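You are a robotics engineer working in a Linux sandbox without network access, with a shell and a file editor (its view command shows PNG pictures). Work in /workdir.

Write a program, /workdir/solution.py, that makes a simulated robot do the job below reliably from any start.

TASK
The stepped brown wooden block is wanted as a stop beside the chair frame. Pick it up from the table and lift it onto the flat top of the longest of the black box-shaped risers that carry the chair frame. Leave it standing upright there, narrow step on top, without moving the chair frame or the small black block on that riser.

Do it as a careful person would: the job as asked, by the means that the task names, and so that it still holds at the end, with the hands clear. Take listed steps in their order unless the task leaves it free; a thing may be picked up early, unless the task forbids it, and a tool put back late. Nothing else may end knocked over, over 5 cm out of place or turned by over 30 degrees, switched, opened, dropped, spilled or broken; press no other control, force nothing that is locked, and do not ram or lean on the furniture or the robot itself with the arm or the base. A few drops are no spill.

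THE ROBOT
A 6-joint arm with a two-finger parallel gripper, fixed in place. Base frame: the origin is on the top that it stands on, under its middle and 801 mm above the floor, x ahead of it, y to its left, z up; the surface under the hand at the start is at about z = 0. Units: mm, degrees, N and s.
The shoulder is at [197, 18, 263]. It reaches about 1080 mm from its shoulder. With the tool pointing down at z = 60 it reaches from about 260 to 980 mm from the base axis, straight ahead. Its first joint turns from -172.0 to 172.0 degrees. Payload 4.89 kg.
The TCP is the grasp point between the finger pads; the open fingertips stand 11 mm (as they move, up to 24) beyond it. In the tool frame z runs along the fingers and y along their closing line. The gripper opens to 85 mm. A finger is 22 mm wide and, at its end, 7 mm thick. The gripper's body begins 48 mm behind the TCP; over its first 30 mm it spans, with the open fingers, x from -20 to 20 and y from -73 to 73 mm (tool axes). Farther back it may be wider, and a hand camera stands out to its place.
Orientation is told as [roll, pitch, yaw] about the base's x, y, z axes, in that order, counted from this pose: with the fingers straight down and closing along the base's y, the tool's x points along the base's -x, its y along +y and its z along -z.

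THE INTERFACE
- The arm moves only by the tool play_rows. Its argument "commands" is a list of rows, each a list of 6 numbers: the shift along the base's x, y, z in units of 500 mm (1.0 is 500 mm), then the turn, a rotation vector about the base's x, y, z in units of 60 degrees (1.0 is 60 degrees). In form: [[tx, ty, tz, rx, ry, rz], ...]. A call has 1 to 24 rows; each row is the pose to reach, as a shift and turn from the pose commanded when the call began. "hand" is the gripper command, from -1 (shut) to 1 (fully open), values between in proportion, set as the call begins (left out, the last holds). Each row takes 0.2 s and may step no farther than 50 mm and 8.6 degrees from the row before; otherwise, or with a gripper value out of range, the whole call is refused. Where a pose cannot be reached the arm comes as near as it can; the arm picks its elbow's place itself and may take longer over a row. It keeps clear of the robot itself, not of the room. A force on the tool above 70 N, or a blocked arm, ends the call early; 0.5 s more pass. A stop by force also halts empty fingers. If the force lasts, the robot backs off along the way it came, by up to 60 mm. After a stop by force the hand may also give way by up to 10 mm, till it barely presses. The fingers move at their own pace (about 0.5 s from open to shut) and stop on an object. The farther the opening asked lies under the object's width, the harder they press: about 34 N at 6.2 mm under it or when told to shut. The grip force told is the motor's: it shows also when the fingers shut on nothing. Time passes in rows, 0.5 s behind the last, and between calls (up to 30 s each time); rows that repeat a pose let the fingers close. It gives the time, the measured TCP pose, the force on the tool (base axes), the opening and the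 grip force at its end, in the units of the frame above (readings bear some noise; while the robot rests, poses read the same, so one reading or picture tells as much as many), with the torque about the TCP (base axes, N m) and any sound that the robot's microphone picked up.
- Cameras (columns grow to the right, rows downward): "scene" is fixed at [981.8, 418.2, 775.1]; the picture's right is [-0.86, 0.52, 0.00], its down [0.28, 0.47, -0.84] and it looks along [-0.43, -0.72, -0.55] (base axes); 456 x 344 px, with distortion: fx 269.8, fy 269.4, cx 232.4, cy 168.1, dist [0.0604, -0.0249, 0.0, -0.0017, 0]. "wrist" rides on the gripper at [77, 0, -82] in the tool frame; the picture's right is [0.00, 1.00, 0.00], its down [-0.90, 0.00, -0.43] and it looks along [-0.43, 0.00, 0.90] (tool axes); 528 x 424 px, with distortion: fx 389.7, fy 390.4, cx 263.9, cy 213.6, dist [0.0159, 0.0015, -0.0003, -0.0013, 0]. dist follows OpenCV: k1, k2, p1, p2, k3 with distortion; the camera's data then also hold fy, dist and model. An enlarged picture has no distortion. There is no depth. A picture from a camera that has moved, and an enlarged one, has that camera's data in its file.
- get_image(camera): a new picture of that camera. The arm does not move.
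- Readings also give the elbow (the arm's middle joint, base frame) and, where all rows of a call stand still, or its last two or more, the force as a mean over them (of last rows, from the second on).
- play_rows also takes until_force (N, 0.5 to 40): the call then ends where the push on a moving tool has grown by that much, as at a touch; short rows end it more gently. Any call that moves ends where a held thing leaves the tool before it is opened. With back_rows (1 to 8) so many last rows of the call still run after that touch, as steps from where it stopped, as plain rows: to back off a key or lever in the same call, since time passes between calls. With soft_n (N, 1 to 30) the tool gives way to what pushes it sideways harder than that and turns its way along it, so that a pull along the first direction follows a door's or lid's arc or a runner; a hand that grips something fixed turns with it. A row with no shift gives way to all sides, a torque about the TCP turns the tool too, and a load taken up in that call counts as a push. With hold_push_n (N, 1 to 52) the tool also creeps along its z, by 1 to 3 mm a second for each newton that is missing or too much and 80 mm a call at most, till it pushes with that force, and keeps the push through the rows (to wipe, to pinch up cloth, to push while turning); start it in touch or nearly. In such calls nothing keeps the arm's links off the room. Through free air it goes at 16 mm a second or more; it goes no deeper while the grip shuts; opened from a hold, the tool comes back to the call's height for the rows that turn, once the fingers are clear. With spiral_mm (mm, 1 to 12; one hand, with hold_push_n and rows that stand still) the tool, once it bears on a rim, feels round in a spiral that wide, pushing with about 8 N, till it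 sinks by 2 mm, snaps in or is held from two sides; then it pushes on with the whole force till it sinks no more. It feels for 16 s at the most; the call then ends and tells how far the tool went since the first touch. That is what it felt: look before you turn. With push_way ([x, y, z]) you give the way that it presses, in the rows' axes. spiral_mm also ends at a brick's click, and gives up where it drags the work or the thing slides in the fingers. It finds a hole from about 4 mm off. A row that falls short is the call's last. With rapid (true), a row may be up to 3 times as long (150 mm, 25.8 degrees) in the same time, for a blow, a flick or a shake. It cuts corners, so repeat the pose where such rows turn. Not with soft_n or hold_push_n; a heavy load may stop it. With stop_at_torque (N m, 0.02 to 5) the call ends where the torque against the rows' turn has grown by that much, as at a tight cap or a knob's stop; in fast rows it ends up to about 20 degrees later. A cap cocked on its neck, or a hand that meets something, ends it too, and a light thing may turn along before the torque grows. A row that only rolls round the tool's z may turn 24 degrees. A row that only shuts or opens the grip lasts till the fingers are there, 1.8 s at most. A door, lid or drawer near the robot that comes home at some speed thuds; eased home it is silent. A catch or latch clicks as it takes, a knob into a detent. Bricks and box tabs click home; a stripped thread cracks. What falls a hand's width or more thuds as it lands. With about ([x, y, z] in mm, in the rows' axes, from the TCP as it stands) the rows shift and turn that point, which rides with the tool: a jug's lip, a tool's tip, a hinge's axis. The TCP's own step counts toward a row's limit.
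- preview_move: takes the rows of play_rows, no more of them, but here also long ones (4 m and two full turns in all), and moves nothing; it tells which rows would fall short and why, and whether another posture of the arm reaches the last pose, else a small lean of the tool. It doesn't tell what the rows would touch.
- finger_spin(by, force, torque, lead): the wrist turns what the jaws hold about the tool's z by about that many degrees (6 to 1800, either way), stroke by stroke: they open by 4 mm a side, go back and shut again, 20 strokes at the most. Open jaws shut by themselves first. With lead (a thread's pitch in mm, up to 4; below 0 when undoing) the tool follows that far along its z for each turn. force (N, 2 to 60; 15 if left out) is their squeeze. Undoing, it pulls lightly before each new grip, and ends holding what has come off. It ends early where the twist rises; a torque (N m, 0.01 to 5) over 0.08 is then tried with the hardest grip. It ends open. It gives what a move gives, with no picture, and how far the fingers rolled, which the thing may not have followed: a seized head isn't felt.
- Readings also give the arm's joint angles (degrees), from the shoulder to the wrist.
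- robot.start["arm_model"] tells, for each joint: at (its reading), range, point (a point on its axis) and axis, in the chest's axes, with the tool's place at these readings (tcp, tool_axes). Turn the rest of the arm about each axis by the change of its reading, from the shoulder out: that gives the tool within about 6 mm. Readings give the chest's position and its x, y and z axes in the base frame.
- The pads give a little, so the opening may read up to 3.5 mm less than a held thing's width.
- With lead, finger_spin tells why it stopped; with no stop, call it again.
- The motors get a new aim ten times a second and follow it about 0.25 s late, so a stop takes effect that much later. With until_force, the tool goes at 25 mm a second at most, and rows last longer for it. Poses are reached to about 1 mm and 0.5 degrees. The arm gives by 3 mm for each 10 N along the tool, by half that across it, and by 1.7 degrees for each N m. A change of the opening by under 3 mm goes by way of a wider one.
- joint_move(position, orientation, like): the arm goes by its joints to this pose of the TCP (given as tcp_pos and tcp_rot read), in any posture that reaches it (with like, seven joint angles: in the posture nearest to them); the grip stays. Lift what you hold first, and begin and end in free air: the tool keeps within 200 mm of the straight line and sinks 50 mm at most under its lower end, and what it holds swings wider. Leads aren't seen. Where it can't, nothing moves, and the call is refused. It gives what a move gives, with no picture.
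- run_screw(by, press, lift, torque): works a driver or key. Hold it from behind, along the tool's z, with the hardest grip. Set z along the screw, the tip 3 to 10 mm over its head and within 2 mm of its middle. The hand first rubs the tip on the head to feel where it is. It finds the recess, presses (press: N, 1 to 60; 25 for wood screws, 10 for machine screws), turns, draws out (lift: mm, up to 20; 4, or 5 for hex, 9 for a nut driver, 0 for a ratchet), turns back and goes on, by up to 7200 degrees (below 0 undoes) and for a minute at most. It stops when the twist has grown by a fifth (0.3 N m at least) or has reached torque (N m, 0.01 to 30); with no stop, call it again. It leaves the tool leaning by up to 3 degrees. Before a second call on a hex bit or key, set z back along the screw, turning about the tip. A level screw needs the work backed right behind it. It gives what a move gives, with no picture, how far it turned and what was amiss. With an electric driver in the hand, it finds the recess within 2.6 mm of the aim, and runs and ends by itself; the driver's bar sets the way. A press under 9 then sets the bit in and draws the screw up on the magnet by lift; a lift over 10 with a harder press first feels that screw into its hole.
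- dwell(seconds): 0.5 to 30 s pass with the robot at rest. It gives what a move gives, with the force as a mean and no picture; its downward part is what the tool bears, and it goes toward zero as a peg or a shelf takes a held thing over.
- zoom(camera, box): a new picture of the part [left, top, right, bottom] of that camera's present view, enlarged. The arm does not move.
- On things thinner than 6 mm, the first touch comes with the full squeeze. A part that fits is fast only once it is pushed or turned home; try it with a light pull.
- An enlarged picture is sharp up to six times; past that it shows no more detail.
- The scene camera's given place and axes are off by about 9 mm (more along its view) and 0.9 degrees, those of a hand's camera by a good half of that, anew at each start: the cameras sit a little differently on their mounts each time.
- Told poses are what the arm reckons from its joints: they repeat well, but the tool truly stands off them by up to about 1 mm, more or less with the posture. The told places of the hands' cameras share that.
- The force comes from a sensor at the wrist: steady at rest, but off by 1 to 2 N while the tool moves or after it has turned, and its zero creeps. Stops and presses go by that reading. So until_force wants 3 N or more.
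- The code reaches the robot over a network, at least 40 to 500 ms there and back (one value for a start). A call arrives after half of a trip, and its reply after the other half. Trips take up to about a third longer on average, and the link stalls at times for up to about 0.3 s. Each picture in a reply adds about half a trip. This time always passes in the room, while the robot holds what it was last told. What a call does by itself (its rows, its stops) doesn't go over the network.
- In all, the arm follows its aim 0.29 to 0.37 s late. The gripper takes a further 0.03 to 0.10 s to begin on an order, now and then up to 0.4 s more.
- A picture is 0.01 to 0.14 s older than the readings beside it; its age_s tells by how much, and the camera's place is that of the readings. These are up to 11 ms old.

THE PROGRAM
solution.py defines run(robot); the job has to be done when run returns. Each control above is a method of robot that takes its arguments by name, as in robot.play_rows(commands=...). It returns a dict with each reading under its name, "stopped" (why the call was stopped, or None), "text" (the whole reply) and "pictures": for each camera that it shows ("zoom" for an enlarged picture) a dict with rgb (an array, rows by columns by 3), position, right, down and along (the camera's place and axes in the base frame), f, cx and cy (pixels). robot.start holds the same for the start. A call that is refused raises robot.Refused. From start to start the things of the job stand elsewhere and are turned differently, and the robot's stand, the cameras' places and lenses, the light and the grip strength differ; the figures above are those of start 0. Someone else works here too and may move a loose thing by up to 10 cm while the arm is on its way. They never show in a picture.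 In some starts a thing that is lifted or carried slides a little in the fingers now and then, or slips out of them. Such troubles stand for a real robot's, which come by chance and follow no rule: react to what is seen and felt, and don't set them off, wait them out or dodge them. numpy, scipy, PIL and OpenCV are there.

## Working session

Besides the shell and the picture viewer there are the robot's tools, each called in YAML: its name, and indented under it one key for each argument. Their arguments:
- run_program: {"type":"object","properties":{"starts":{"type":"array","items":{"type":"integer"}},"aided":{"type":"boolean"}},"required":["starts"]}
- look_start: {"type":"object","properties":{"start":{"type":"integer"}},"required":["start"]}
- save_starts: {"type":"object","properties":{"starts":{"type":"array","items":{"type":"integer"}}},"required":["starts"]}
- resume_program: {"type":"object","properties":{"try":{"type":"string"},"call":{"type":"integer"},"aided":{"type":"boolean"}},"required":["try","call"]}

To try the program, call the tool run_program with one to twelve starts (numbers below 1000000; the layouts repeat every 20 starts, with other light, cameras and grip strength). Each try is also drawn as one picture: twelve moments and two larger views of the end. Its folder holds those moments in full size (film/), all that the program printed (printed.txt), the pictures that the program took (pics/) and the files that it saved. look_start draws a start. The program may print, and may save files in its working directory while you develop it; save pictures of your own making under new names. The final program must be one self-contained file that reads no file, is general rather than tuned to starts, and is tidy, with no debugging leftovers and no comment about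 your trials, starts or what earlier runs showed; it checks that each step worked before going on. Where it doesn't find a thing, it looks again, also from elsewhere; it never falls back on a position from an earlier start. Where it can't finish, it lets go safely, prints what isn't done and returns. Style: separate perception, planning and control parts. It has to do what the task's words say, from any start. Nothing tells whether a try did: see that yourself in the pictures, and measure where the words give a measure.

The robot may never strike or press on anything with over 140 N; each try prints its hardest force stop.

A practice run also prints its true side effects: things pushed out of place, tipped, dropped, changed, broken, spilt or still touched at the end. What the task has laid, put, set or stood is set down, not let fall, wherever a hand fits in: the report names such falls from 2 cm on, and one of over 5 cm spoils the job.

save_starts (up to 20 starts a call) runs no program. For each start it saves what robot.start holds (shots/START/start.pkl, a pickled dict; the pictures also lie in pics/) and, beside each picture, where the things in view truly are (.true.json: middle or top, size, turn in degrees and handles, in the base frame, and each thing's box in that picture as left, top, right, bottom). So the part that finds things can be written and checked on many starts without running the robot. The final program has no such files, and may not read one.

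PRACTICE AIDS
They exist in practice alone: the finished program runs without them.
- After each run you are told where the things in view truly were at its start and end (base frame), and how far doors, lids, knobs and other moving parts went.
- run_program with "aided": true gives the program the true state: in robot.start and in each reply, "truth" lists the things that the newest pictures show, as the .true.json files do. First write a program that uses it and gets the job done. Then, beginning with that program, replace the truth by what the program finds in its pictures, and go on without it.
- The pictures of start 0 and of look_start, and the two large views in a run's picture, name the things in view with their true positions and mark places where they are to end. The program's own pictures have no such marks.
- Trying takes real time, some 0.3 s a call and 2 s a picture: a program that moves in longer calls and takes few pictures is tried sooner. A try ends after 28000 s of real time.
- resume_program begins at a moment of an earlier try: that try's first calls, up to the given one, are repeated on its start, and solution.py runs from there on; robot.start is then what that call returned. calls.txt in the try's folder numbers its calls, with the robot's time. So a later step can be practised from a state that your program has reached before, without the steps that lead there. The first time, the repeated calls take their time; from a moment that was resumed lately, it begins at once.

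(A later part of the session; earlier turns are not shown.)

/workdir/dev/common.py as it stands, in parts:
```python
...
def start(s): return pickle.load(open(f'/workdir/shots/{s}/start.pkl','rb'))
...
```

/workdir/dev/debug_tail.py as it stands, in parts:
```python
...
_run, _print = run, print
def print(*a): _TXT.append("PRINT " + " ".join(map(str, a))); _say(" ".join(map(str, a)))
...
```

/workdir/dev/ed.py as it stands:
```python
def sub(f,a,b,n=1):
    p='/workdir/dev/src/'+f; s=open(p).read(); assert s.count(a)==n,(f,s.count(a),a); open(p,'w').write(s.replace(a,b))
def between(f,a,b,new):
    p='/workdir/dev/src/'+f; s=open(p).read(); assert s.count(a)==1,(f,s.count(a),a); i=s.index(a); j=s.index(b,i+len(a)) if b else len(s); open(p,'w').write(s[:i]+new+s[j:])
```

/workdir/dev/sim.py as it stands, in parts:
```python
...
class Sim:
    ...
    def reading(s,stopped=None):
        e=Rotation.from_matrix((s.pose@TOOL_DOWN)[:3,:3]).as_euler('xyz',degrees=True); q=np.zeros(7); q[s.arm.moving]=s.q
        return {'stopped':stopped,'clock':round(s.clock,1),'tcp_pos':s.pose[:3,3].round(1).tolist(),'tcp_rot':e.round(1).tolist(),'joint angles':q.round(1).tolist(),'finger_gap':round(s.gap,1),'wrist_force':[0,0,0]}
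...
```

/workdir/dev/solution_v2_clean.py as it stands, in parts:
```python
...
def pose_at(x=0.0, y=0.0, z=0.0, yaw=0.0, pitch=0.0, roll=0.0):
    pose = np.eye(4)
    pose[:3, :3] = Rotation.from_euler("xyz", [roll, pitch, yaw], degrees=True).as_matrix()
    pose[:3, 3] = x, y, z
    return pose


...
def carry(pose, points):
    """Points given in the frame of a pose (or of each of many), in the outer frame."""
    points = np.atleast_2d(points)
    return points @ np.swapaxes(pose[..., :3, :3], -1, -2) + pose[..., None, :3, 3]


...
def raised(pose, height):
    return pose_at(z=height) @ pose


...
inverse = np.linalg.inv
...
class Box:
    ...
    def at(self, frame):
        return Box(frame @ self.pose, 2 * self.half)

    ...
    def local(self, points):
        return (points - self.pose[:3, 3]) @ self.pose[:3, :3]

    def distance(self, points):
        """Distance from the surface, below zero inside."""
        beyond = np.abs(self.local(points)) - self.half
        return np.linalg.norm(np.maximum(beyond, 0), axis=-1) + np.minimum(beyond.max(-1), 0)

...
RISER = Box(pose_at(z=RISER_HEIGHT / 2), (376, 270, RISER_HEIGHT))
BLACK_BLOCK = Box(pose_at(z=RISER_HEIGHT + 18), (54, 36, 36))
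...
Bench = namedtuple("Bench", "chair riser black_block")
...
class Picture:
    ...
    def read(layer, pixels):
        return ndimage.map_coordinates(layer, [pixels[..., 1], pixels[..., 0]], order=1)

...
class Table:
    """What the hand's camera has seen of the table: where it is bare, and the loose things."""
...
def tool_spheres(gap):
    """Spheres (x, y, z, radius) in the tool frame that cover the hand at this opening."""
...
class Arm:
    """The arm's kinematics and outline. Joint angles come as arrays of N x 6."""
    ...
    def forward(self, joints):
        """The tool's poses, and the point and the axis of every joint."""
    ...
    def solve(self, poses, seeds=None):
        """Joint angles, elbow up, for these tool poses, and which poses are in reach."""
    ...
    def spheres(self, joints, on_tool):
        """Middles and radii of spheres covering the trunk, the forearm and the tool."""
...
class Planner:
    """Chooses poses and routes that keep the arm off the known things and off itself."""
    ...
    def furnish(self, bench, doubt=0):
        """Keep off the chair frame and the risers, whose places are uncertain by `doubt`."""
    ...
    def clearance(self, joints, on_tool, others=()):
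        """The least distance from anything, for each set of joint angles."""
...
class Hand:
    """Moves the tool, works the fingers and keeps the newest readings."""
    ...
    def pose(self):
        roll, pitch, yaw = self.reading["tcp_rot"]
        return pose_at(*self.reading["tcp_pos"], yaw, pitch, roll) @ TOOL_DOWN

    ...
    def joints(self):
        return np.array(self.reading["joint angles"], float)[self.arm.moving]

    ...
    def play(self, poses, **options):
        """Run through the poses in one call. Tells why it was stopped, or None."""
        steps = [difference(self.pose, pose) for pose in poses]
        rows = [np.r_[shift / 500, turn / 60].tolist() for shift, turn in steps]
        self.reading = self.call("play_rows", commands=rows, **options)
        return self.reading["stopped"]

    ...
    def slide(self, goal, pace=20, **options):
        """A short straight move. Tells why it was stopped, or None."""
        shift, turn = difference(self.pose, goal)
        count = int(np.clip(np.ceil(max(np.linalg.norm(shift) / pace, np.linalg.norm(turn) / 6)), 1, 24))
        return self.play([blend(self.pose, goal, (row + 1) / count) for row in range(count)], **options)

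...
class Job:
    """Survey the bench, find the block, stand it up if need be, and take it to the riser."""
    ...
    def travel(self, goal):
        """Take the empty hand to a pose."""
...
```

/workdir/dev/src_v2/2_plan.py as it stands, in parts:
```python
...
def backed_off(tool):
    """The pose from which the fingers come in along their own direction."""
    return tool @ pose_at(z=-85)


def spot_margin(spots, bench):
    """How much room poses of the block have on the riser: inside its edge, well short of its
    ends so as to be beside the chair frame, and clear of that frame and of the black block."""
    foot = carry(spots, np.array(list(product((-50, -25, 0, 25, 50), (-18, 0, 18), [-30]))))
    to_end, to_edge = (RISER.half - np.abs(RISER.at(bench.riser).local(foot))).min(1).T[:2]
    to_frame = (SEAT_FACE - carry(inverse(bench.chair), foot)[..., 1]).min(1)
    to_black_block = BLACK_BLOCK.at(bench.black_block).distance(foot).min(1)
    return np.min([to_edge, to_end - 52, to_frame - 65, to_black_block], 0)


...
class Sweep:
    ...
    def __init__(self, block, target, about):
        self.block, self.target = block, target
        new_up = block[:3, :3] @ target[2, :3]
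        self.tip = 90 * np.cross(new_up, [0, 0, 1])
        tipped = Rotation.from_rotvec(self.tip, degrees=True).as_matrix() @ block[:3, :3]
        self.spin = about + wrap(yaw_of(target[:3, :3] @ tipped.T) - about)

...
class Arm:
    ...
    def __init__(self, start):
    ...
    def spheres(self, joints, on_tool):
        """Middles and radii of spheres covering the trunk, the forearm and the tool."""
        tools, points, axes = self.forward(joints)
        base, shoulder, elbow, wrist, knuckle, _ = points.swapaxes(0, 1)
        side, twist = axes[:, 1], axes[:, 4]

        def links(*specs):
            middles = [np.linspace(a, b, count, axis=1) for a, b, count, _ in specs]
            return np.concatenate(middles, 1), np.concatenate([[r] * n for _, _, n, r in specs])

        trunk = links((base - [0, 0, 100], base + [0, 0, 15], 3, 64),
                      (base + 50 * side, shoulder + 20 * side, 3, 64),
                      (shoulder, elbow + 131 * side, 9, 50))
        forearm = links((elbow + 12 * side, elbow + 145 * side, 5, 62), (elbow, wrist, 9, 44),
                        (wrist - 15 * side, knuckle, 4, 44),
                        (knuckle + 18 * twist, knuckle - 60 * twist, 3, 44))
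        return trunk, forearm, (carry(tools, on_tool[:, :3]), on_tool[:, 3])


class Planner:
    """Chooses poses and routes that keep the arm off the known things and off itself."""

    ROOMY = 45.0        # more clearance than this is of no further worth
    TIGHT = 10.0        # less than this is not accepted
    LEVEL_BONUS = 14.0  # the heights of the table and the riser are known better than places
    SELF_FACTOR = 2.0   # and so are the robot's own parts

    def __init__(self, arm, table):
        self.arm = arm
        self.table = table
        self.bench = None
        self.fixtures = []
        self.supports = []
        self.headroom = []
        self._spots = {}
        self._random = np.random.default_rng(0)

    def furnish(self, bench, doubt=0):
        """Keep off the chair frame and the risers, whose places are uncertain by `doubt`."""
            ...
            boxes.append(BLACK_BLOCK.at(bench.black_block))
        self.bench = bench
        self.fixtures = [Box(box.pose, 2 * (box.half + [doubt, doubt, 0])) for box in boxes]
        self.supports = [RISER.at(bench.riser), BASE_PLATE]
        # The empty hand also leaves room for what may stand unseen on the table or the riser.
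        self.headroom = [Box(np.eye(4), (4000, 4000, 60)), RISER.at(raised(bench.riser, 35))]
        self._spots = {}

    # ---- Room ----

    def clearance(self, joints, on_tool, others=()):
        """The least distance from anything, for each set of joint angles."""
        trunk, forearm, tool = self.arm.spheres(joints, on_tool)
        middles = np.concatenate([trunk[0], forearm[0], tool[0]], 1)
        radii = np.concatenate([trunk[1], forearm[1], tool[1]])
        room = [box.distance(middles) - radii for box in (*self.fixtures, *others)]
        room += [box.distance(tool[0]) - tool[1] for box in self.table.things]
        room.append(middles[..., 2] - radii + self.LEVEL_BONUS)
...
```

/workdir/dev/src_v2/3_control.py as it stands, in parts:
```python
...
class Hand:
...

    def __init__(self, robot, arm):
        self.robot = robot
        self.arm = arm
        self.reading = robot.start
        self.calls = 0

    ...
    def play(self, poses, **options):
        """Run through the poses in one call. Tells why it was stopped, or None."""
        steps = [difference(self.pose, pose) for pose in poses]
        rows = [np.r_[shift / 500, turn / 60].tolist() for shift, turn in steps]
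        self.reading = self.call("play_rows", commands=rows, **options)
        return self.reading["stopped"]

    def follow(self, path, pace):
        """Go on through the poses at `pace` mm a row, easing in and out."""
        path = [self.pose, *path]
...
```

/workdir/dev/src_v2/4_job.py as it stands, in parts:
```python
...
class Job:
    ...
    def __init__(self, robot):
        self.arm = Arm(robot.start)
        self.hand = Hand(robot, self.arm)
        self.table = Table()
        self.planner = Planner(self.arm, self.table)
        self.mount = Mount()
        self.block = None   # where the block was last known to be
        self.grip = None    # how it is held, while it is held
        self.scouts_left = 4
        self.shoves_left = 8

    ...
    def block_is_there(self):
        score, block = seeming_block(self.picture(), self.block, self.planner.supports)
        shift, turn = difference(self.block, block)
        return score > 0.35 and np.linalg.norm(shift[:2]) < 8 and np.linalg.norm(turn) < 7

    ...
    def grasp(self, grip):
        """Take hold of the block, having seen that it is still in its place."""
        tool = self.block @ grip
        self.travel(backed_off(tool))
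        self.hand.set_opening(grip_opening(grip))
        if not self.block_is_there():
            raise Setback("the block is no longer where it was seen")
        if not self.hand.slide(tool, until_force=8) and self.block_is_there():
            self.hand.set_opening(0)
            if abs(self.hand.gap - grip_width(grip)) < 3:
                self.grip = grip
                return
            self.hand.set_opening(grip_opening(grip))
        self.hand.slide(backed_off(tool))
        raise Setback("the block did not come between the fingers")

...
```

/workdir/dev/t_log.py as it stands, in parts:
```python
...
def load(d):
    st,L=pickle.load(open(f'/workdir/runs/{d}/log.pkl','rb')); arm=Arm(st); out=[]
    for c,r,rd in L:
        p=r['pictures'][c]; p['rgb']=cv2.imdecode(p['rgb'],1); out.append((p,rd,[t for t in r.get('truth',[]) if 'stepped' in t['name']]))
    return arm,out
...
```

View /workdir/pics/m.png

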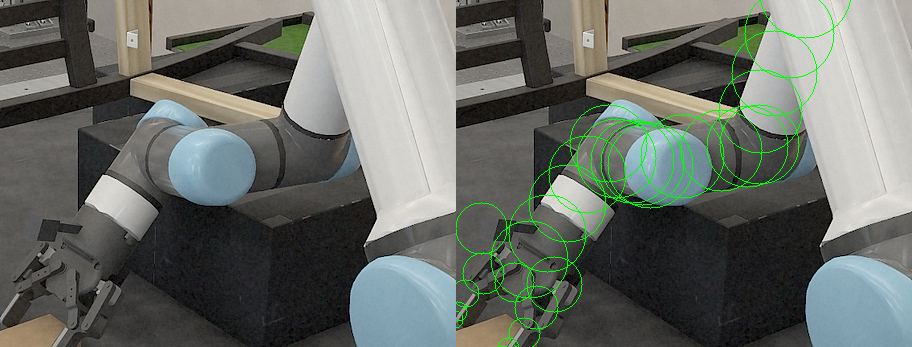

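```bash
cd /workdir; cat > dev/probe_tail.py <<'E'

def run(robot):
    np.set_printoptions(precision=1, suppress=True, linewidth=170)
    import pickle
    st = pickle.load(open('/workdir/shots/14/start.pkl','rb')) if False else ARM_START
    class R:
        pass
    r0 = robot.dwell(seconds=0.5)
    arm = Arm(st)
    job = Job.__new__(Job)
    job.arm = arm; job.hand = Hand(robot, arm); job.hand.reading = r0
    job.table = Table(); job.planner = Planner(arm, job.table); job.block = pose_at(501,153,37,-93); job.grip=None
    bench = Bench(pose_at(444.5,-611,0,146), pose_at(356.5,-515,0,135), pose_at(438.5,-470,0,149))
    job.planner.furnish(bench, 25)
    job.planner.fixtures.append(RISER.at(raised(bench.riser, 25)))
    hand = job.hand
    out = []
    for n, j in enumerate(PROBES):
        p0 = arm.forward(np.array(j))[0][0]
        try:
            job.travel(raised(p0, 60))
        except Setback as e:
            print(n, 'skip', e); continue
        hand.slide(p0)
        for d in np.arange(1.5, 52, 1.5):
            goal = raised(p0, -d)
            s = hand.play([goal])
            note = [l for l in hand.reading["text"].split("\n") if "leant" in l]
            if note or s or np.linalg.norm(hand.reading["wrist_force"]) > 5:
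                break
        print(n, d, note, s)
        out.append((n, hand.joints.tolist(), goal.tolist(), note, s))
        hand.slide(raised(p0, 80))
    pickle.dump(out, open('probe.pkl','wb'))
E
cat > dev/mkprobe.py <<'E'
import sys,pickle,numpy as np
sys.path.insert(0,'/workdir/dev')
import solution_v2_clean as S
st=pickle.load(open('/workdir/shots/14/start.pkl','rb'))
arm=S.Arm(st)
riser=S.RISER.at(S.pose_at(356.5,-515,0,135)); bb=S.BLACK_BLOCK.at(S.pose_at(438.5,-470,0,149)); ch=S.pose_at(444.5,-611,0,146)
rng=np.random.default_rng(int(sys.argv[1]))
N=200000
J=np.column_stack([rng.uniform(-80,-30,N),rng.uniform(15,60,N),rng.uniform(80,145,N),rng.uniform(60,200,N),rng.uniform(25,155,N),rng.uniform(-150,150,N)])
J=J[((J>arm.limits[:,0]+8)&(J<arm.limits[:,1]-8)).all(1)]
print(arm.limits)
tr,fo,to=arm.spheres(J,S.tool_spheres(85))
M=np.concatenate([fo[0],to[0]],1); R=np.r_[fo[1],to[1]]
D=riser.distance(M)-R
groups={'w1':[13,14,15],'knuckle':[17,18],'w2':[19,20],'w3back':[21],'flange':[22,23]}
P=S.Planner(arm,S.Table()); P.furnish(S.Bench(ch,S.pose_at(3000,0),S.pose_at(438.5,-470,0,149)))
probes=[]
for g,idx in groups.items():
    near=set(range(min(idx)-2,max(idx)+3))
    rest=[i for i in range(D.shape[1]) if i not in near]
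    other=[i for i in range(D.shape[1]) if i not in idx]
    D2=riser.distance(M-[0,0,45])-R
    ok=(D.min(1)>38)&(np.abs(D2[:,idx].min(1))<4)&(D2[:,rest].min(1)>26)&(D2[:,other].min(1)>D2[:,idx].min(1)-0.01)
    c=np.flatnonzero(ok)
    c=c[(M[c][...,2]-R).min(1)>62]
    c=c[(bb.distance(M[c]-[0,0,45])-R).min(1)>35]
    if len(c): c=c[P.clearance(J[c],S.tool_spheres(85))>55]
    if len(c):
        js,re=arm.solve(arm.forward(J[c])[0]); c=c[re&(np.abs(js-J[c]).max(1)<1)]
    print(g,len(c))
    probes+=J[c[:4]].round(1).tolist()
small={k:(np.array(st[k]).tolist() if k!='arm_model' else {a:np.array(b).tolist() for a,b in st[k].items()}) for k in ('arm_model','chest axes','chest position')}
open('/workdir/solution.py','w').write(open('/workdir/dev/solution_v2_clean.py').read()+f'\nARM_START={small!r}\nPROBES={probes!r}\n'+open('/workdir/dev/probe_tail.py').read())
print(probes)
E
python dev/mkprobe.py 0
```

```text
[[-170.  170.]
 [ -95.  112.]
 [  11.  157.]
 [ -66.  273.]
 [  16.  164.]
 [-175.  175.]]
w1 37
knuckle 0
w2 0
w3back 40
flange 55
[[-51.1, 38.3, 114.4, 63.8, 100.1, -117.1], [-44.2, 38.1, 115.1, 198.9, 29.6, 112.6], [-46.3, 35.6, 120.1, 182.4, 58.2, -61.8], [-46.7, 38.6, 113.4, 61.5, 60.0, 2.9], [-70.3, 17.1, 128.6, 62.0, 88.3, 50.0], [-62.0, 27.7, 128.1, 135.0, 26.9, -68.3], [-64.4, 16.9, 131.8, 69.6, 105.4, 11.6], [-63.4, 22.3, 121.0, 64.7, 37.9, 23.5], [-79.8, 16.6, 128.1, 72.7, 81.8, 73.3], [-71.3, 18.0, 125.7, 67.8, 129.4, 31.6], [-71.1, 19.4, 123.5, 61.5, 127.6, 107.3], [-76.9, 16.6, 128.1, 68.1, 58.6, -64.5]]
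```

resume_program:
  try: "031_start763374"
  call: 8

```text
start 763374: the program ran to its end; ended at 362 s after 291 calls; force stops 0; side effects: none; picture: runs/034_start763374/film.png
truly, at the start (base frame, mm): stepped wooden block middle [501.0, 153.0, 37.0], turned -93.0 degrees; long riser top top [417.0, -488.0, 159.0], turned 135.0 degrees; chair frame middle [444.0, -611.0, 366.0], turned 146.0 degrees; long stop block middle [438.0, -470.0, 178.0], turned 149.0 degrees
truly, at the end (base frame, mm): stepped wooden block middle [501.0, 153.0, 37.0], turned -93.0 degrees; long riser top top [417.0, -488.0, 159.0], turned 135.0 degrees; chair frame middle [444.0, -611.0, 366.0], turned 146.0 degrees; long stop block middle [438.0, -470.0, 178.0], turned 149.0 degrees; long spacer block middle [354.0, 212.0, 25.0], turned 135.0 degrees
0 1.5 [] None
1 33.0 ['the forearm leant on something, up to 60 N'] None
2 25.5 ['the forearm leant on something, up to 4 N'] None
3 4.5 [] None
4 48.0 ['the wrist leant on something, up to 10 N'] None
5 51.0 [] None
6 51.0 [] None
7 15.0 [] None
8 7.5 [] None
9 51.0 [] None
10 33.0 [] None
11 51.0 [] None
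```

```bash
cd /workdir; cp dev/solution_v2_clean.py solution.py; cat > dev/t_probe.py <<'E'
import sys,pickle,numpy as np
sys.path.insert(0,'/workdir/dev')
import solution_v2_clean as S
np.set_printoptions(precision=2,suppress=True,linewidth=170)
arm=S.Arm(pickle.load(open('/workdir/shots/14/start.pkl','rb')))
riser=S.RISER.at(S.pose_at(356.5,-515,0,135))
for n,j,goal,note,s in pickle.load(open(sys.argv[1]+'/probe.pkl','rb'))+[(99,[-57.,39.4,118.5,143.5,46.8,69.4],0,['24'],0)]:
    tr,fo,to=arm.spheres(np.array(j),S.tool_spheres(85))
    M=np.concatenate([fo[0],to[0]],1)[0]; R=np.r_[fo[1],to[1]]; D=riser.distance(M)-R
    pts=arm.forward(np.array(j))[1][0]; u=pts[3]-pts[2]; u/=np.linalg.norm(u)
    print(n,note,'min',D.argmin(),D.min().round(),'D13..24',D[13:25].round().astype(int),'wrist in riser',riser.local(pts[3]).round(),'u',u@riser.pose[:3,:3])
E
python dev/t_probe.py runs/034_start763374
```

```text
0 [] min 13 44.0 D13..24 [ 44  44  45  61  93 105  80  64  61  58  55  59] wrist in riser [ 134. -113.  168.] u [-0.45  0.05 -0.89]
1 ['the forearm leant on something, up to 60 N'] min 14 15.0 D13..24 [ 21  15  42  82 125 121 131 145 156 176 200 227] wrist in riser [ 134. -168.  137.] u [-0.39 -0.01 -0.92]
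2 ['the forearm leant on something, up to 4 N'] min 14 22.0 D13..24 [ 24  22  38  73 114 111 118 126 137 136 142 155] wrist in riser [ 166. -151.  146.] u [-0.35  0.01 -0.93]
3 [] min 14 41.0 D13..24 [ 43  41  53  83 121 131 111  99  89 111 132 154] wrist in riser [ 124. -149.  165.] u [-0.46  0.01 -0.89]
4 ['the wrist leant on something, up to 10 N'] min 21 -4.0 D13..24 [110 113 105  98  94 112  73  35  -4   2  31  66] wrist in riser [258. -13. 217.] u [-0.39  0.19 -0.9 ]
5 [] min 21 -3.0 D13..24 [37 39 33 28 39 49 29 12 -3  3 33 68] wrist in riser [228. -57. 150.] u [-0.27  0.08 -0.96]
6 [] min 21 -1.0 D13..24 [102 105  97  91  91 109  71  34  -1  13  45  81] wrist in riser [263. -52. 206.] u [-0.36  0.13 -0.93]
7 [] min 21 26.0 D13..24 [123 123 123 123 124 142 104  65  26  33  56  85] wrist in riser [195. -36. 247.] u [-0.54  0.18 -0.83]
8 [] min 23 38.0 D13..24 [165 169 157 148 142 160 122  84  50  39  38  48] wrist in riser [285.  38. 265.] u [-0.46  0.32 -0.83]
9 [] min 22 -5.0 D13..24 [108 110 103  98  96 114  76  38   2  -5   9  40] wrist in riser [245.  -1. 220.] u [-0.42  0.2  -0.89]
10 [] min 22 12.0 D13..24 [120 122 117 114 114 132  93  55  17  12  21  48] wrist in riser [233.   7. 238.] u [-0.47  0.23 -0.85]
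11 [] min 22 -5.0 D13..24 [120 124 112 102  97 115  76  38   1  -5  -3  15] wrist in riser [274.  23. 220.] u [-0.38  0.23 -0.9 ]
99 ['24'] min 21 19.0 D13..24 [24 24 24 26 49 55 43 30 19 23 47 75] wrist in riser [164. -75. 148.] u [-0.37  0.08 -0.93]
```

```bash
cd /workdir/dev; cat ed.py build.sh; grep -n "spheres(" src/*.py; cat debug_tail.py; sed -n 1,200p sim.py; cat t_rec.py
```

```text
def sub(f,a,b,n=1):
    p='/workdir/dev/src/'+f; s=open(p).read(); assert s.count(a)==n,(f,s.count(a),a); open(p,'w').write(s.replace(a,b))
def between(f,a,b,new):
    p='/workdir/dev/src/'+f; s=open(p).read(); assert s.count(a)==1,(f,s.count(a),a); i=s.index(a); j=s.index(b,i+len(a)) if b else len(s); open(p,'w').write(s[:i]+new+s[j:])
#!/bin/bash
cd /workdir/dev; cat src/0_head.py src/1_see.py src/2_plan.py src/3_control.py src/4_job.py "$@" > ../solution.py; python3 -B -c "import sys; sys.path.insert(0,'/workdir'); import solution"; python3 names.py
src/2_plan.py:13:def tool_spheres(gap):
src/2_plan.py:23:def held_spheres(grip):
src/2_plan.py:26:    return np.vstack([tool_spheres(grip_width(grip)), np.column_stack([middles, [9] * len(middles)])])
src/2_plan.py:168:    def spheres(self, joints, on_tool):
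src/2_plan.py:222:        trunk, forearm, tool = self.arm.spheres(joints, on_tool)
src/2_plan.py:306:        held = held_spheres(grip)
src/2_plan.py:352:        room, _ = self.room_at([backed_off(tool)], tool_spheres(gap))
src/2_plan.py:357:        hand = tool_spheres(FULL_OPENING)
src/2_plan.py:382:        poses, hand = np.array(poses), tool_spheres(FULL_OPENING)
src/2_plan.py:386:        middles, radii = self.arm.spheres(goals, hand)[0]
src/2_plan.py:411:                                    tool_spheres(grip_opening(grip)))
src/2_plan.py:514:            room, joints = self.room_at(stages, tool_spheres(0))
src/4_job.py:63:        parts = self.arm.spheres(self.hand.joints, tool_spheres(self.hand.gap))
src/4_job.py:223:        hand = tool_spheres(self.hand.gap)


# ---- development logging (not part of the final file) ----
import pickle as _pk, time as _time, traceback as _tb
_LOG, _TXT = [], []
def _fmt(v):
    if isinstance(v, Sighting): return f"<{v.score:.2f} {_fmt(v.pose)}>"
    if isinstance(v, Move): return f"Move(grip {_fmt(v.grip)} target {_fmt(v.target)})"
    if isinstance(v, list) and v and isinstance(v[0], np.ndarray) and v[0].ndim == 3: return " > ".join(str(l[-1][:3,3].round().astype(int).tolist()) for l in v)
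    if isinstance(v, Box): return f"Box{v.pose[:3,3].round().tolist()}/{2*v.half[0]:.0f}"
    if isinstance(v, np.ndarray) and v.shape == (4, 4): return f"{v[:3,3].round(1).tolist()} x{v[:3,0].round(2).tolist()} up{v[2,:3].round(2).tolist()}"
    if isinstance(v, (list, tuple)): return "[" + ", ".join(_fmt(x) for x in v[:2]) + f"]#{len(v)}"
    if isinstance(v, (float, np.floating)): return f"{v:.2f}"
    return str(v)[:60]
def _wrap(owner, name):
    f = owner[name] if isinstance(owner, dict) else getattr(owner, name)
    def g(*a, **k):
        t = _time.time(); r = f(*a, **k); r = list(r) if name == 'find_block' else r; _TXT.append(f"{name} {_time.time()-t:.1f}s {_fmt(r)}"); return r
    owner.__setitem__(name, g) if isinstance(owner, dict) else setattr(owner, name, g)
for _n in "find_chair find_riser find_seat find_black_block find_block find_held_block seeming_block".split(): _wrap(globals(), _n)
for _o, _n in [(Mount, "learn"), (Planner, "onto_riser"), (Planner, "carry_route"), (Planner, "shove"), (Planner, "turn_over"), (Job, "measure_block"), (Job, "block_is_there")]: _wrap(_o, _n)
_add = Table.add
def _added(self, *a): _add(self, *a); _TXT.append("things " + " ".join(map(_fmt, self.things)))
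Table.add = _added
_call = Hand.call
def _logged(self, name, **a):
    r = _call(self, name, **a)
    if name == "get_image":
        _LOG.append((a["camera"], r, {k: v for k, v in self.reading.items() if k != "pictures"})); _TXT.append(f"#{self.calls} picture {len(_LOG)-1} {a['camera']} " + " ".join(f"TRUE {t['centre']} yaw {t['yaw']} tilt {t['tilt']}" for t in r.get("truth", []) if "stepped" in t["name"]))
    else:
        _TXT.append(f"#{self.calls} t={r['clock']} rows={len(a.get('commands', []))} { {k: np.round(v, 2).tolist() for k, v in a.items() if k != 'commands'} } pos={r['tcp_pos']} q={[round(v) for v in r['joint angles']]} gap={r['finger_gap']} F={r.get('wrist_force')} {(r['stopped'] or '')[:50]} {r.get('sound', '')}")
    return r
Hand.call = _logged
_run, _print = run, print
def print(*a): _TXT.append("PRINT " + " ".join(map(str, a))); _say(" ".join(map(str, a)))
_SAID = []
def _say(t):
    for k, v in {"left the tool": "left", "slipped from": "slipped", "not seen in": "unseen", "needs a new grip": "regrip", "no longer where": "moved", "Done:": "DONE", "pushing it": "shove"}.items():
        if k in t: t = v
    if "it is to go" in t: t = "[" + t.split("rests ")[1].split(";")[0].split()[-1] + ">" + ("riser" if "197" in t[-9:] else t.split("to go ")[1].split(" to ")[0].split()[-1]) + "]"
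    _SAID.append(t[:110].replace("Setback: ", ""))
def run(robot):
    try: _run(robot)
    except Exception: _print(_tb.format_exc()[-400:])
    _print(" ".join(_SAID))
    open("log.txt", "w").write("\n".join(_TXT) + "\n")
    for _c, _r, _ in _LOG: _r["pictures"][_c]["rgb"] = cv2.imencode(".png", _r["pictures"][_c]["rgb"])[1]
    _pk.dump(({k: v for k, v in robot.start.items() if k != "pictures"}, _LOG), open("log.pkl", "wb"))
"""Offline stand-in: kinematic arm, ray-cast boxes. usage: sim.py start [event ...]"""
import sys,os,time,pickle,traceback
os.environ['OMP_NUM_THREADS']=os.environ['OPENBLAS_NUM_THREADS']='1'
import builtins
for _f in ('src/0_head','src/1_see','src/2_plan','src/3_control','src/4_job','debug_tail'): exec(compile(open(f'/workdir/dev/{_f}.py').read(),_f,'exec'))
import common as C
cv2.setNumThreads(1)
class Sim:
    class Refused(Exception): pass
    def __init__(s,n,block=None,drop=None,move=None,slide=None):
        s.start=C.start(n); r=C.room(n); W=s.W=pose_at(r[0],r[1],yaw=np.degrees(r[2])); s.arm=Arm(s.start)
        s.bench=Bench(W@pose_at(-146,367,yaw=11),W@pose_at(-16,362),W@pose_at(-42,272,yaw=14))
        t=C.truth(n%20)['stepped wooden block']; s.block=pose_at(*t['centre'],yaw=t['yaw']) if block is None else W@block
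        s.drop,s.move,s.slide=drop,move,slide
        h=Hand(s,s.arm); s.pose,s.q,s.gap,s.grip,s.clock=h.pose,h.joints,85.,None,0; s.moved=False
        s.spacer=Box(W@pose_at(500,-150,25),(20,40,50)); s.board=Box(W@pose_at(259,690,21),(426,380,43))
        s.solid=[RISER.at(s.bench.riser),BLACK_BLOCK.at(s.bench.black_block),*chair_bars(s.bench.chair),*[b.at(s.bench.chair) for b in SMALL_RISERS],s.spacer,s.board,BASE_PLATE]
        s.cols=[(26,26,26),(22,22,22)]+[(190,165,120)]*4+[(25,25,25)]*8+[(170,175,150),(225,178,130),(40,40,40)]
        s.rng=np.random.default_rng(n); s.off=nudge(s.rng.normal(size=6)*[2.5,2.5,3.5,.3,.3,.3]); s.worst={}
    def note(s,k,v): s.worst[k]=min(s.worst.get(k,999),round(float(v)))
    def reading(s,stopped=None):
        e=Rotation.from_matrix((s.pose@TOOL_DOWN)[:3,:3]).as_euler('xyz',degrees=True); q=np.zeros(7); q[s.arm.moving]=s.q
        return {'stopped':stopped,'clock':round(s.clock,1),'tcp_pos':s.pose[:3,3].round(1).tolist(),'tcp_rot':e.round(1).tolist(),'joint angles':q.round(1).tolist(),'finger_gap':round(s.gap,1),'wrist_force':[0,0,0]}
    def block_points(s,b): return np.vstack([carry(b@sl.pose,np.array(list(product(np.linspace(-1,1,5),(-1,1),(-1,0,1))))*sl.half) for sl in BLOCK_SLABS])
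    def play_rows(s,commands,hand=None,until_force=None,hold_push_n=None,push_way=None):
        rows=np.array(commands); d=np.diff(np.vstack([np.zeros(6),rows]),axis=0)
        if len(rows)>24 or np.linalg.norm(d[:,:3],axis=1).max()>.1001 or np.linalg.norm(d[:,3:],axis=1).max()*60>8.6: raise s.Refused('too long')
        s.moved=True; s.clock+=.2*len(rows)+1
        if hand is not None:
            want=(hand+1)*42.5; g=inverse(s.block)@s.pose; w=grip_width(g)
            between=BLOCK.distance(carry(g,[0,0,8]))[0]<3 and s.gap>=w-1
            if want<w and between:
                if s.grip is None:
                    k=np.abs(g[:3,1]).argmax(); ax=np.eye(3)[k]*np.sign(g[k,1]); g[:3,:3]=Rotation.align_vectors([ax],[g[:3,1]])[0].as_matrix()@g[:3,:3]; g[k,3]=0
                    s.grip=g; s.block=s.pose@inverse(g); s.carried=0
                s.gap=w+.6
            else:
                if s.grip is not None:
                    r=RESTS[rest_of(s.block)]; b=levelled(s.block@inverse(r))@r; b[:2,3]=s.block[:2,3]; b[2,3]+=160*(s.block[2,3]>150); s.note('-fall',b[2,3]-s.block[2,3]); s.note('-tip',-np.linalg.norm(difference(b,s.block)[1])); s.block=b
                s.grip=None; s.gap=want
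        p0=s.pose.copy(); prev=np.zeros(6)
        for i,row in enumerate(rows):
            for f in np.linspace(0,1,5)[1:] if until_force else (.5,1):
                r=prev+(row-prev)*f; p=p0.copy(); p[:3,:3]=Rotation.from_rotvec(r[3:]*60,degrees=True).as_matrix()@p0[:3,:3]; p[:3,3]+=r[:3]*500
                if not r.any(): continue
                q=s.arm.solve(p,s.q)[0][0]
                if not is_near(s.arm.forward(q)[0][0],p,3,1) or abs(q[5])>175 or q[2]>158: s.note('short',0); return s.reading()
                if s.grip is not None:
                    b=p@inverse(s.grip); P=s.block_points(b); room=min(P[:,2].min(),*[x.distance(P).min() for x in s.solid]); P=s.block_points(s.block); before=min(P[:,2].min(),*[x.distance(P).min() for x in s.solid])
                    if room<-.5 and room<before-.01:
                        if not until_force: s.note('RAM',room)
                        return s.reading('force')
                    s.block=b; s.carried+=np.linalg.norm(p[:3,3]-s.pose[:3,3])
                if s.grip is None and s.gap<2 and until_force and BLOCK.at(s.block).distance(carry(p,[0,0,22]))[0]<9: s.block=pose_at(*(p-s.pose)[:2,3])@s.block
                s.pose,s.q=p,q
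                parts=s.arm.spheres(q,tool_spheres(s.gap))[1:]; M=np.vstack([m[0] for m,_ in parts]); R=np.hstack([r for _,r in parts])
                s.note('room',min((x.distance(M)-R).min() for x in s.solid[1:])); s.note('riser',(s.solid[0].distance(M)-R).min())
                if s.grip is None: s.note('block',(BLOCK.at(s.block).distance(M)-R).min())
                if s.grip is not None and s.drop and s.carried>s.drop[0]:
                    s.block=s.W@s.drop[1]; s.drop=s.grip=None; s.gap=0; return s.reading('the held thing left the tool')
                if s.grip is not None and s.slide and s.carried>s.slide[0]: s.grip=s.grip@inverse(s.slide[1]); s.slide=None
            prev=row
        if s.move is not None and s.gap>80 and np.linalg.norm(s.pose[:3,3]-s.block[:3,3])<110: s.block=pose_at(*s.move[:2])@s.block@pose_at(yaw=s.move[2]); s.move=None
        return s.reading()
    def get_image(s,camera):
        p=dict(s.start['pictures'][camera]); T=np.eye(4); T[:3]=np.column_stack([p[k] for k in ('right','down','along','position')])
        if camera=='scene' and not s.moved: return {'pictures':{camera:p}}
        if camera=='wrist':
            T=s.pose@inverse(Hand(s,s.arm).pose)@T
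            for k,c in zip(('right','down','along','position'),T[:3].T): p[k]=c.copy()
            T=T@s.off
        h,w=p['rgb'].shape[:2]; p['dist']=[0]*5; f=np.array([p['f'],p.get('fy',p['f'])]); c=np.array([p['cx'],p['cy']])
        u,v=np.meshgrid(np.arange(w),np.arange(h)); D=np.float32(np.stack([(u-c[0])/f[0],(v-c[1])/f[1],u*0+1],-1)@T[:3,:3].T); e=T[:3,3]
        depth=np.where(D[...,2]<0,-e[2]/np.minimum(D[...,2],-1e-6),1e9); im=np.zeros((h,w,3),np.float32)+58; im[depth>2500]=170
        things=list(zip(s.solid,s.cols))+[(b.at(s.block),(150,113,84)) for b in BLOCK_SLABS]+[(Box(s.pose@pose_at(0,k*(s.gap/2+4),24-13*(s.gap/85)**2.3-30),(22,8,60)),(50,50,50)) for k in (-1,1)]
        for b,col in things:
            L=(b.corners()-e)@T[:3,:3]
            if (L[:,2]<1).all(): continue
            if (L[:,2]<1).any(): win=np.s_[:,:]
            else: U=c+f*L[:,:2]/L[:,2:]; a=np.clip(U.min(0),0,9999).astype(int); z=np.clip(U.max(0)+2,0,9999).astype(int); win=np.s_[a[1]:z[1],a[0]:z[0]]
            o=b.local(e); d=D[win]@b.pose[:3,:3]+1e-9; t1,t2=(-b.half-o)/d,(b.half-o)/d; lo=np.minimum(t1,t2); tin=lo.max(-1)
            hit=(tin<np.maximum(t1,t2).min(-1))&(tin>0)&(tin<depth[win]); shade=.72+.33*np.sign(o)*(np.array([.35,.2,.9])@b.pose[:3,:3])
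            depth[win][hit]=tin[hit]; im[win][hit]=shade[lo.argmax(-1)[hit],None]*col*(1-.3*(col[0]==150)*(np.sort(b.half-np.abs(o+d[hit]*tin[hit,None]),1)[:,1:2]<.7))
        p['rgb']=np.uint8(np.clip(cv2.GaussianBlur(im,(0,0),.7)+s.rng.normal(size=im.shape)*1.2,0,255))
        b=s.block; return {'pictures':{camera:p},'truth':[{'name':'stepped','centre':b[:3,3].round().tolist(),'yaw':rest_of(b),'tilt':0}]}
def trial(n,tag='',**k):
    global _print
    s=Sim(n,**k); del _TXT[:]; del _LOG[:]; del _SAID[:]; out=_SAID; t=time.time()
    try: _run(s)
    except Exception: out.append(traceback.format_exc()[-700:])
    open(f'/tmp/sim_{n}{tag}.txt','w').write('\n'.join(_TXT)); r=inverse(s.W)@s.block
    builtins.print(n,tag,'OK' if is_in_place(s.block,s.bench) and s.grip is None else 'FAIL',r[:3,3].round().tolist(),s.worst,'%.0fs'%(time.time()-t),' '.join(out),flush=True); return s
if __name__=='__main__':
    for n in sys.argv[1:]: trial(int(n))
import sys
from sim import *
from sim import _SAID
R=RESTS
cases={
 'mv1':(2,dict(move=(60,-50,30))),
 'mv2':(3,dict(move=(-70,60,0))),
 'wallA':(5,dict(drop=(500,pose_at(215,290,yaw=85)@R['on its back']))),
 'wallB':(4,dict(drop=(400,pose_at(20,171,yaw=3)@R['on its back']))),
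 'wallB2':(9,dict(drop=(400,pose_at(40,200,yaw=3)@R['upright']))),
 'wallA2':(8,dict(drop=(400,pose_at(200,300,yaw=80)@R['upright']))),
 'onrA':(1,dict(drop=(700,pose_at(100,290,160,yaw=10)@R['on its front']))),
 'onrB':(0,dict(drop=(500,pose_at(70,290,160,yaw=60)@R['on its back']))),
 'onrA2':(6,dict(drop=(700,pose_at(150,300,160,yaw=10)@R['upright']))),
 'onrB2':(7,dict(drop=(500,pose_at(60,245,160,yaw=60)@R['upright']))),
 'endA':(10,dict(drop=(500,pose_at(260,280,yaw=10)@R['on one end']))),
 'slide':(11,dict(slide=(300,pose_at(z=9,pitch=8)))),
 'endrA':(16,dict(drop=(700,pose_at(100,290,160,yaw=30)@R['on one end']))),
 'nearbase':(17,dict(drop=(400,pose_at(215,120,yaw=100)@R['on its front']))),
}
for k in sys.argv[1:]:
    n,a=cases[k]; trial(n,k,**a)
```

```bash
cd /workdir/dev; python - <<'E'
from ed import *
sub('2_plan.py','''covering the trunk, the forearm and the tool."""''','''covering the trunk, the forearm, the wrist and the tool."""''')
sub('2_plan.py','base, shoulder, elbow, wrist, knuckle, _ = points.swapaxes(0, 1)','base, shoulder, elbow, cuff, knuckle, flange = points.swapaxes(0, 1)')
sub('2_plan.py','side, twist = axes[:, 1], axes[:, 4]','side, twist, ahead = axes[:, 1], axes[:, 4], tools[:, :3, 2]')
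between('2_plan.py','''                      (shoulder, elbow + 131 * side, 9, 50))''','''

class Planner''','''                      (shoulder, elbow + 131 * side, 9, 50),
                      (elbow + 12 * side, elbow + 145 * side, 5, 62))
        wrist = links((cuff - 15 * side, knuckle, 4, 44),
                      (knuckle + 18 * twist, knuckle - 60 * twist, 3, 44),
                      (flange - 117 * ahead, flange, 4, 44))
        return trunk, links((elbow, cuff, 9, 44)), wrist, (carry(tools, on_tool[:, :3]), on_tool[:, 3])
''')
sub('2_plan.py','''    SELF_FACTOR = 2.0   # and so are the robot's own parts
''','''    SELF_FACTOR = 2.0   # and so are the robot's own parts
    BERTH = 70.0        # the forearm needs this much room around its middle line
''')
sub('2_plan.py','''        self._spots = {}
        self._random''','''        self._spots = {}
        self._failed = []
        self._shunned = []
        self._random''')
sub('2_plan.py','''    # ---- Room ----
''','''    def shun(self, joints):
        """Keep away from this posture of the arm from now on."""
        self._shunned.append(joints)
        self._spots = {}

    def note_failure(self, joints):
        """Shun a posture once a step has failed in it for the second time."""
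        if any(posture_gap(joints, other)[0] < 4 for other in self._failed):
            self.shun(joints)
        self._failed.append(joints)

    # ---- Room ----
''')
between('2_plan.py','''        trunk, forearm, tool = self.arm.spheres(joints, on_tool)''','''        apart = ''','''        trunk, forearm, wrist, tool = self.arm.spheres(joints, on_tool)
        middles = np.concatenate([trunk[0], forearm[0], wrist[0], tool[0]], 1)
        radii = np.concatenate([trunk[1], forearm[1], wrist[1], tool[1]])
        room = [box.distance(middles) - radii for box in (*self.fixtures, *others)]
        room += [box.distance(tool[0]) - tool[1] for box in self.table.things]
        room.append(middles[..., 2] - radii + self.LEVEL_BONUS)
        # Only the tool feels a light touch, so the arm behind it keeps farther off.
        room += [box.distance(wrist[0]) - wrist[1] for box in self.supports]
        room += [box.distance(forearm[0]) - self.BERTH for box in (*self.fixtures, *self.supports, *others)]
        room.append(forearm[0][..., 2] - self.BERTH - Table.THING_HEIGHT)
        room += [np.interp(posture_gap(joints, posture), (5, 9), (self.TIGHT / 2, 100))[:, None]
                 for posture in self._shunned]
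''')
sub('2_plan.py','''def spot_margin(''','''def posture_gap(joints, posture):
    """How far sets of joint angles are from a posture of the arm, whatever the tool's roll."""
    return np.abs(np.atleast_2d(joints) - posture)[:, :5].max(1)


def spot_margin(''')
sub('3_control.py','''    def __init__(self, robot, arm):
        self.robot = robot
        self.arm = arm
''','''    def __init__(self, robot, arm, on_bump):
        self.robot = robot
        self.arm = arm
        self.on_bump = on_bump   # is given the joint angles where the arm itself touches something
''')
sub('3_control.py','''commands=rows, **options)
''','''commands=rows, **options)
        if any(words in self.reading["text"] for words in ("leant on", "arm was blocked")):
            print(f"The arm touched something with the tool at {self.reading['tcp_pos']}.")
            self.on_bump(self.joints)
''')
sub('4_job.py','''        self.hand = Hand(robot, self.arm)
        self.table = Table()
        self.planner = Planner(self.arm, self.table)
''','''        self.table = Table()
        self.planner = Planner(self.arm, self.table)
        self.hand = Hand(robot, self.arm, self.planner.shun)
''')
sub('4_job.py','''        if not self.block_is_there():
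            raise''','''        if not self.block_is_there():
            self.planner.note_failure(self.hand.joints)
            raise''')
sub('4_job.py','''        self.hand.slide(backed_off(tool))
        raise''','''        self.planner.note_failure(self.hand.joints)
        self.hand.slide(backed_off(tool))
        raise''')
import re
s=open('sim.py').read().replace('Hand(s,s.arm)','Hand(s,s.arm,None)').replace("return {'stopped':stopped,","return {'text':stopped or '','stopped':stopped,")
s=s.replace("                if s.grip is None: s.note('block'","                s.note('fore',min(x.distance(parts[0][0][0]).min()-68 for x in s.solid))\n                if s.grip is None: s.note('block'")
open('sim.py','w').write(s)
s=open('debug_tail.py').read()
s=s.replace('''    _print(" ".join(_SAID))''','''    _print(" ".join(_SAID), [l for l in robot.dwell(seconds=0.5)["text"].split("\\n") if "hardest" in l])''')
open('debug_tail.py','w').write(s)
E
./build.sh; grep -ln "Hand(" *.py; cat ../runs/0*/log.txt | grep -o "stopped in row [0-9]*: .\{0,32\}" | sed 's/row [0-9]*//; s/[0-9.]* N//' | sort | uniq -c; nproc
python - <<'E'
import pickle,glob,collections
c=collections.Counter()
for f in sorted(glob.glob('/workdir/runs/0[12]*/log.pkl')):
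    try:
        L=pickle.load(open(f,'rb'))[1]
        t=L[-1][2]['text']; h=[l for l in t.split('\n') if 'hardest' in l]
        c[bool(h)]+=1
        if h: print(f.split('/')[-2],h)
    except Exception as e: c['err']+=1
print(c)
E
```

```text
aided_job.py
probe_tail.py
sim.py
solution_v2_clean.py
     84 stopped in : the force on the tool changed b 
     62 stopped in : the force on the tool changed by
      3 stopped in : the force on the tool passed it 
      1 stopped in : the force on the tool passed its
      8 stopped in : the held thing left the tool; t 
     30 stopped in : the held thing left the tool; th
2
018_start4 ['stops so far: 4, the hardest at 70 N']
Counter({False: 63, True: 1})
```

```bash
cd /workdir/dev; python - <<'E'
s=open('t_rec.py').read()
s=s.replace("cases={","def inW(n,p):\n    r=C.room(n); return inverse(pose_at(r[0],r[1],yaw=np.degrees(r[2])))@p\ncases={\n 'fore':(14,dict(drop=(300,inW(14,pose_at(575,-221,yaw=-133)@R['on its back'])))),")
open('t_rec.py','w').write(s)
E
(timeout 560 python t_rec.py fore wallA wallB wallB2 wallA2 onrA onrB > /tmp/a.txt 2>&1 &) ; timeout 560 python t_rec.py onrA2 onrB2 endA slide endrA nearbase mv1 mv2 > /tmp/b.txt 2>&1; sleep 5; cut -c1-330 /tmp/a.txt /tmp/b.txt
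```

```text
14 fore OK [56.0, 302.0, 197.0] {'room': 19, 'riser': 18, 'fore': 41, 'block': -1, '-fall': 0, '-tip': 0} 73s [upright>riser] left [back>end] [end>upright] [upright>riser] DONE
5 wallA OK [45.0, 318.0, 197.0] {'room': 27, 'riser': 6, 'fore': 63, 'block': -1, '-fall': 0, '-tip': 0} 80s [upright>riser] left shove shove [back>end] [end>upright] [upright>riser] DONE
4 wallB OK [56.0, 302.0, 197.0] {'room': 27, 'riser': 18, 'fore': 21, 'block': -1, '-fall': 0, '-tip': 0} 120s [upright>riser] left shove shove shove [back>back] [back>end] [end>upright] [upright>riser] DONE
9 wallB2 FAIL [40.0, 200.0, 37.0] {'room': 85, 'riser': 39, 'fore': 98, 'block': 7} 49s [upright>riser] left Not done: the block is not stood on the long riser, because the block rests upright where the hand cannot get 
8 wallA2 FAIL [200.0, 300.0, 37.0] {'room': 86, 'riser': 78, 'fore': 62, 'block': 7} 51s [upright>riser] left Not done: the block is not stood on the long riser, because the block rests upright where the hand cannot get 
1 onrA OK [47.0, 319.0, 197.0] {'room': 35, 'riser': 12, 'fore': 66, 'block': -1, '-fall': 0, '-tip': 0} 72s [upright>riser] left [front>end] [end>upright] [upright>riser] DONE
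6 onrA2 OK [47.0, 319.0, 197.0] {'room': 52, 'riser': 35, 'fore': 68, 'block': 7, '-fall': 0, '-tip': 0} 56s [upright>riser] left [upright>riser] DONE
7 onrB2 OK [56.0, 302.0, 197.0] {'room': 29, 'riser': 18, 'fore': 80, 'block': 7, '-fall': 0, '-tip': 0} 43s [upright>riser] left [upright>riser] DONE
10 endA OK [47.0, 319.0, 197.0] {'room': 52, 'riser': 35, 'fore': 61, 'block': 6, '-fall': 0, '-tip': 0} 55s [upright>riser] left [end>upright] [upright>riser] DONE
11 slide OK [47.0, 319.0, 197.0] {'room': 52, 'riser': 42, 'fore': 70, 'block': 6, '-fall': 0, '-tip': 0} 44s [upright>riser] DONE
16 endrA OK [47.0, 320.0, 197.0] {'room': 26, 'riser': 35, 'fore': 64, 'block': 7, '-fall': 0, '-tip': 0} 80s [upright>riser] left [end>upright] [upright>riser] DONE
17 nearbase OK [49.0, 320.0, 197.0] {'room': 21, 'riser': 20, 'fore': 68, 'block': -1, '-fall': 0, '-tip': 0} 109s [upright>riser] left shove shove [front>end] [end>upright] [upright>riser] DONE
2 mv1 OK [47.0, 301.0, 197.0] {'room': 26, 'riser': 34, 'fore': 60, 'block': 7, '-fall': 0, '-tip': 0} 44s [upright>riser] moved [upright>riser] DONE
3 mv2 OK [57.0, 301.0, 197.0] {'room': 40, 'riser': 18, 'fore': 87, 'block': 7, '-fall': 0, '-tip': 0} 51s [upright>riser] moved [upright>riser] DONE
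```

```bash
cd /workdir/dev; sleep 45; tail -1 /tmp/a.txt | cut -c1-300; ./build.sh debug_tail.py
```

```text
0 onrB OK [56.0, 302.0, 197.0] {'room': 15, 'riser': 10, 'fore': 37, 'block': -1, '-fall': 0, '-tip': 0} 75s [upright>riser] left [back>end] [end>upright] [upright>riser] DONE
```

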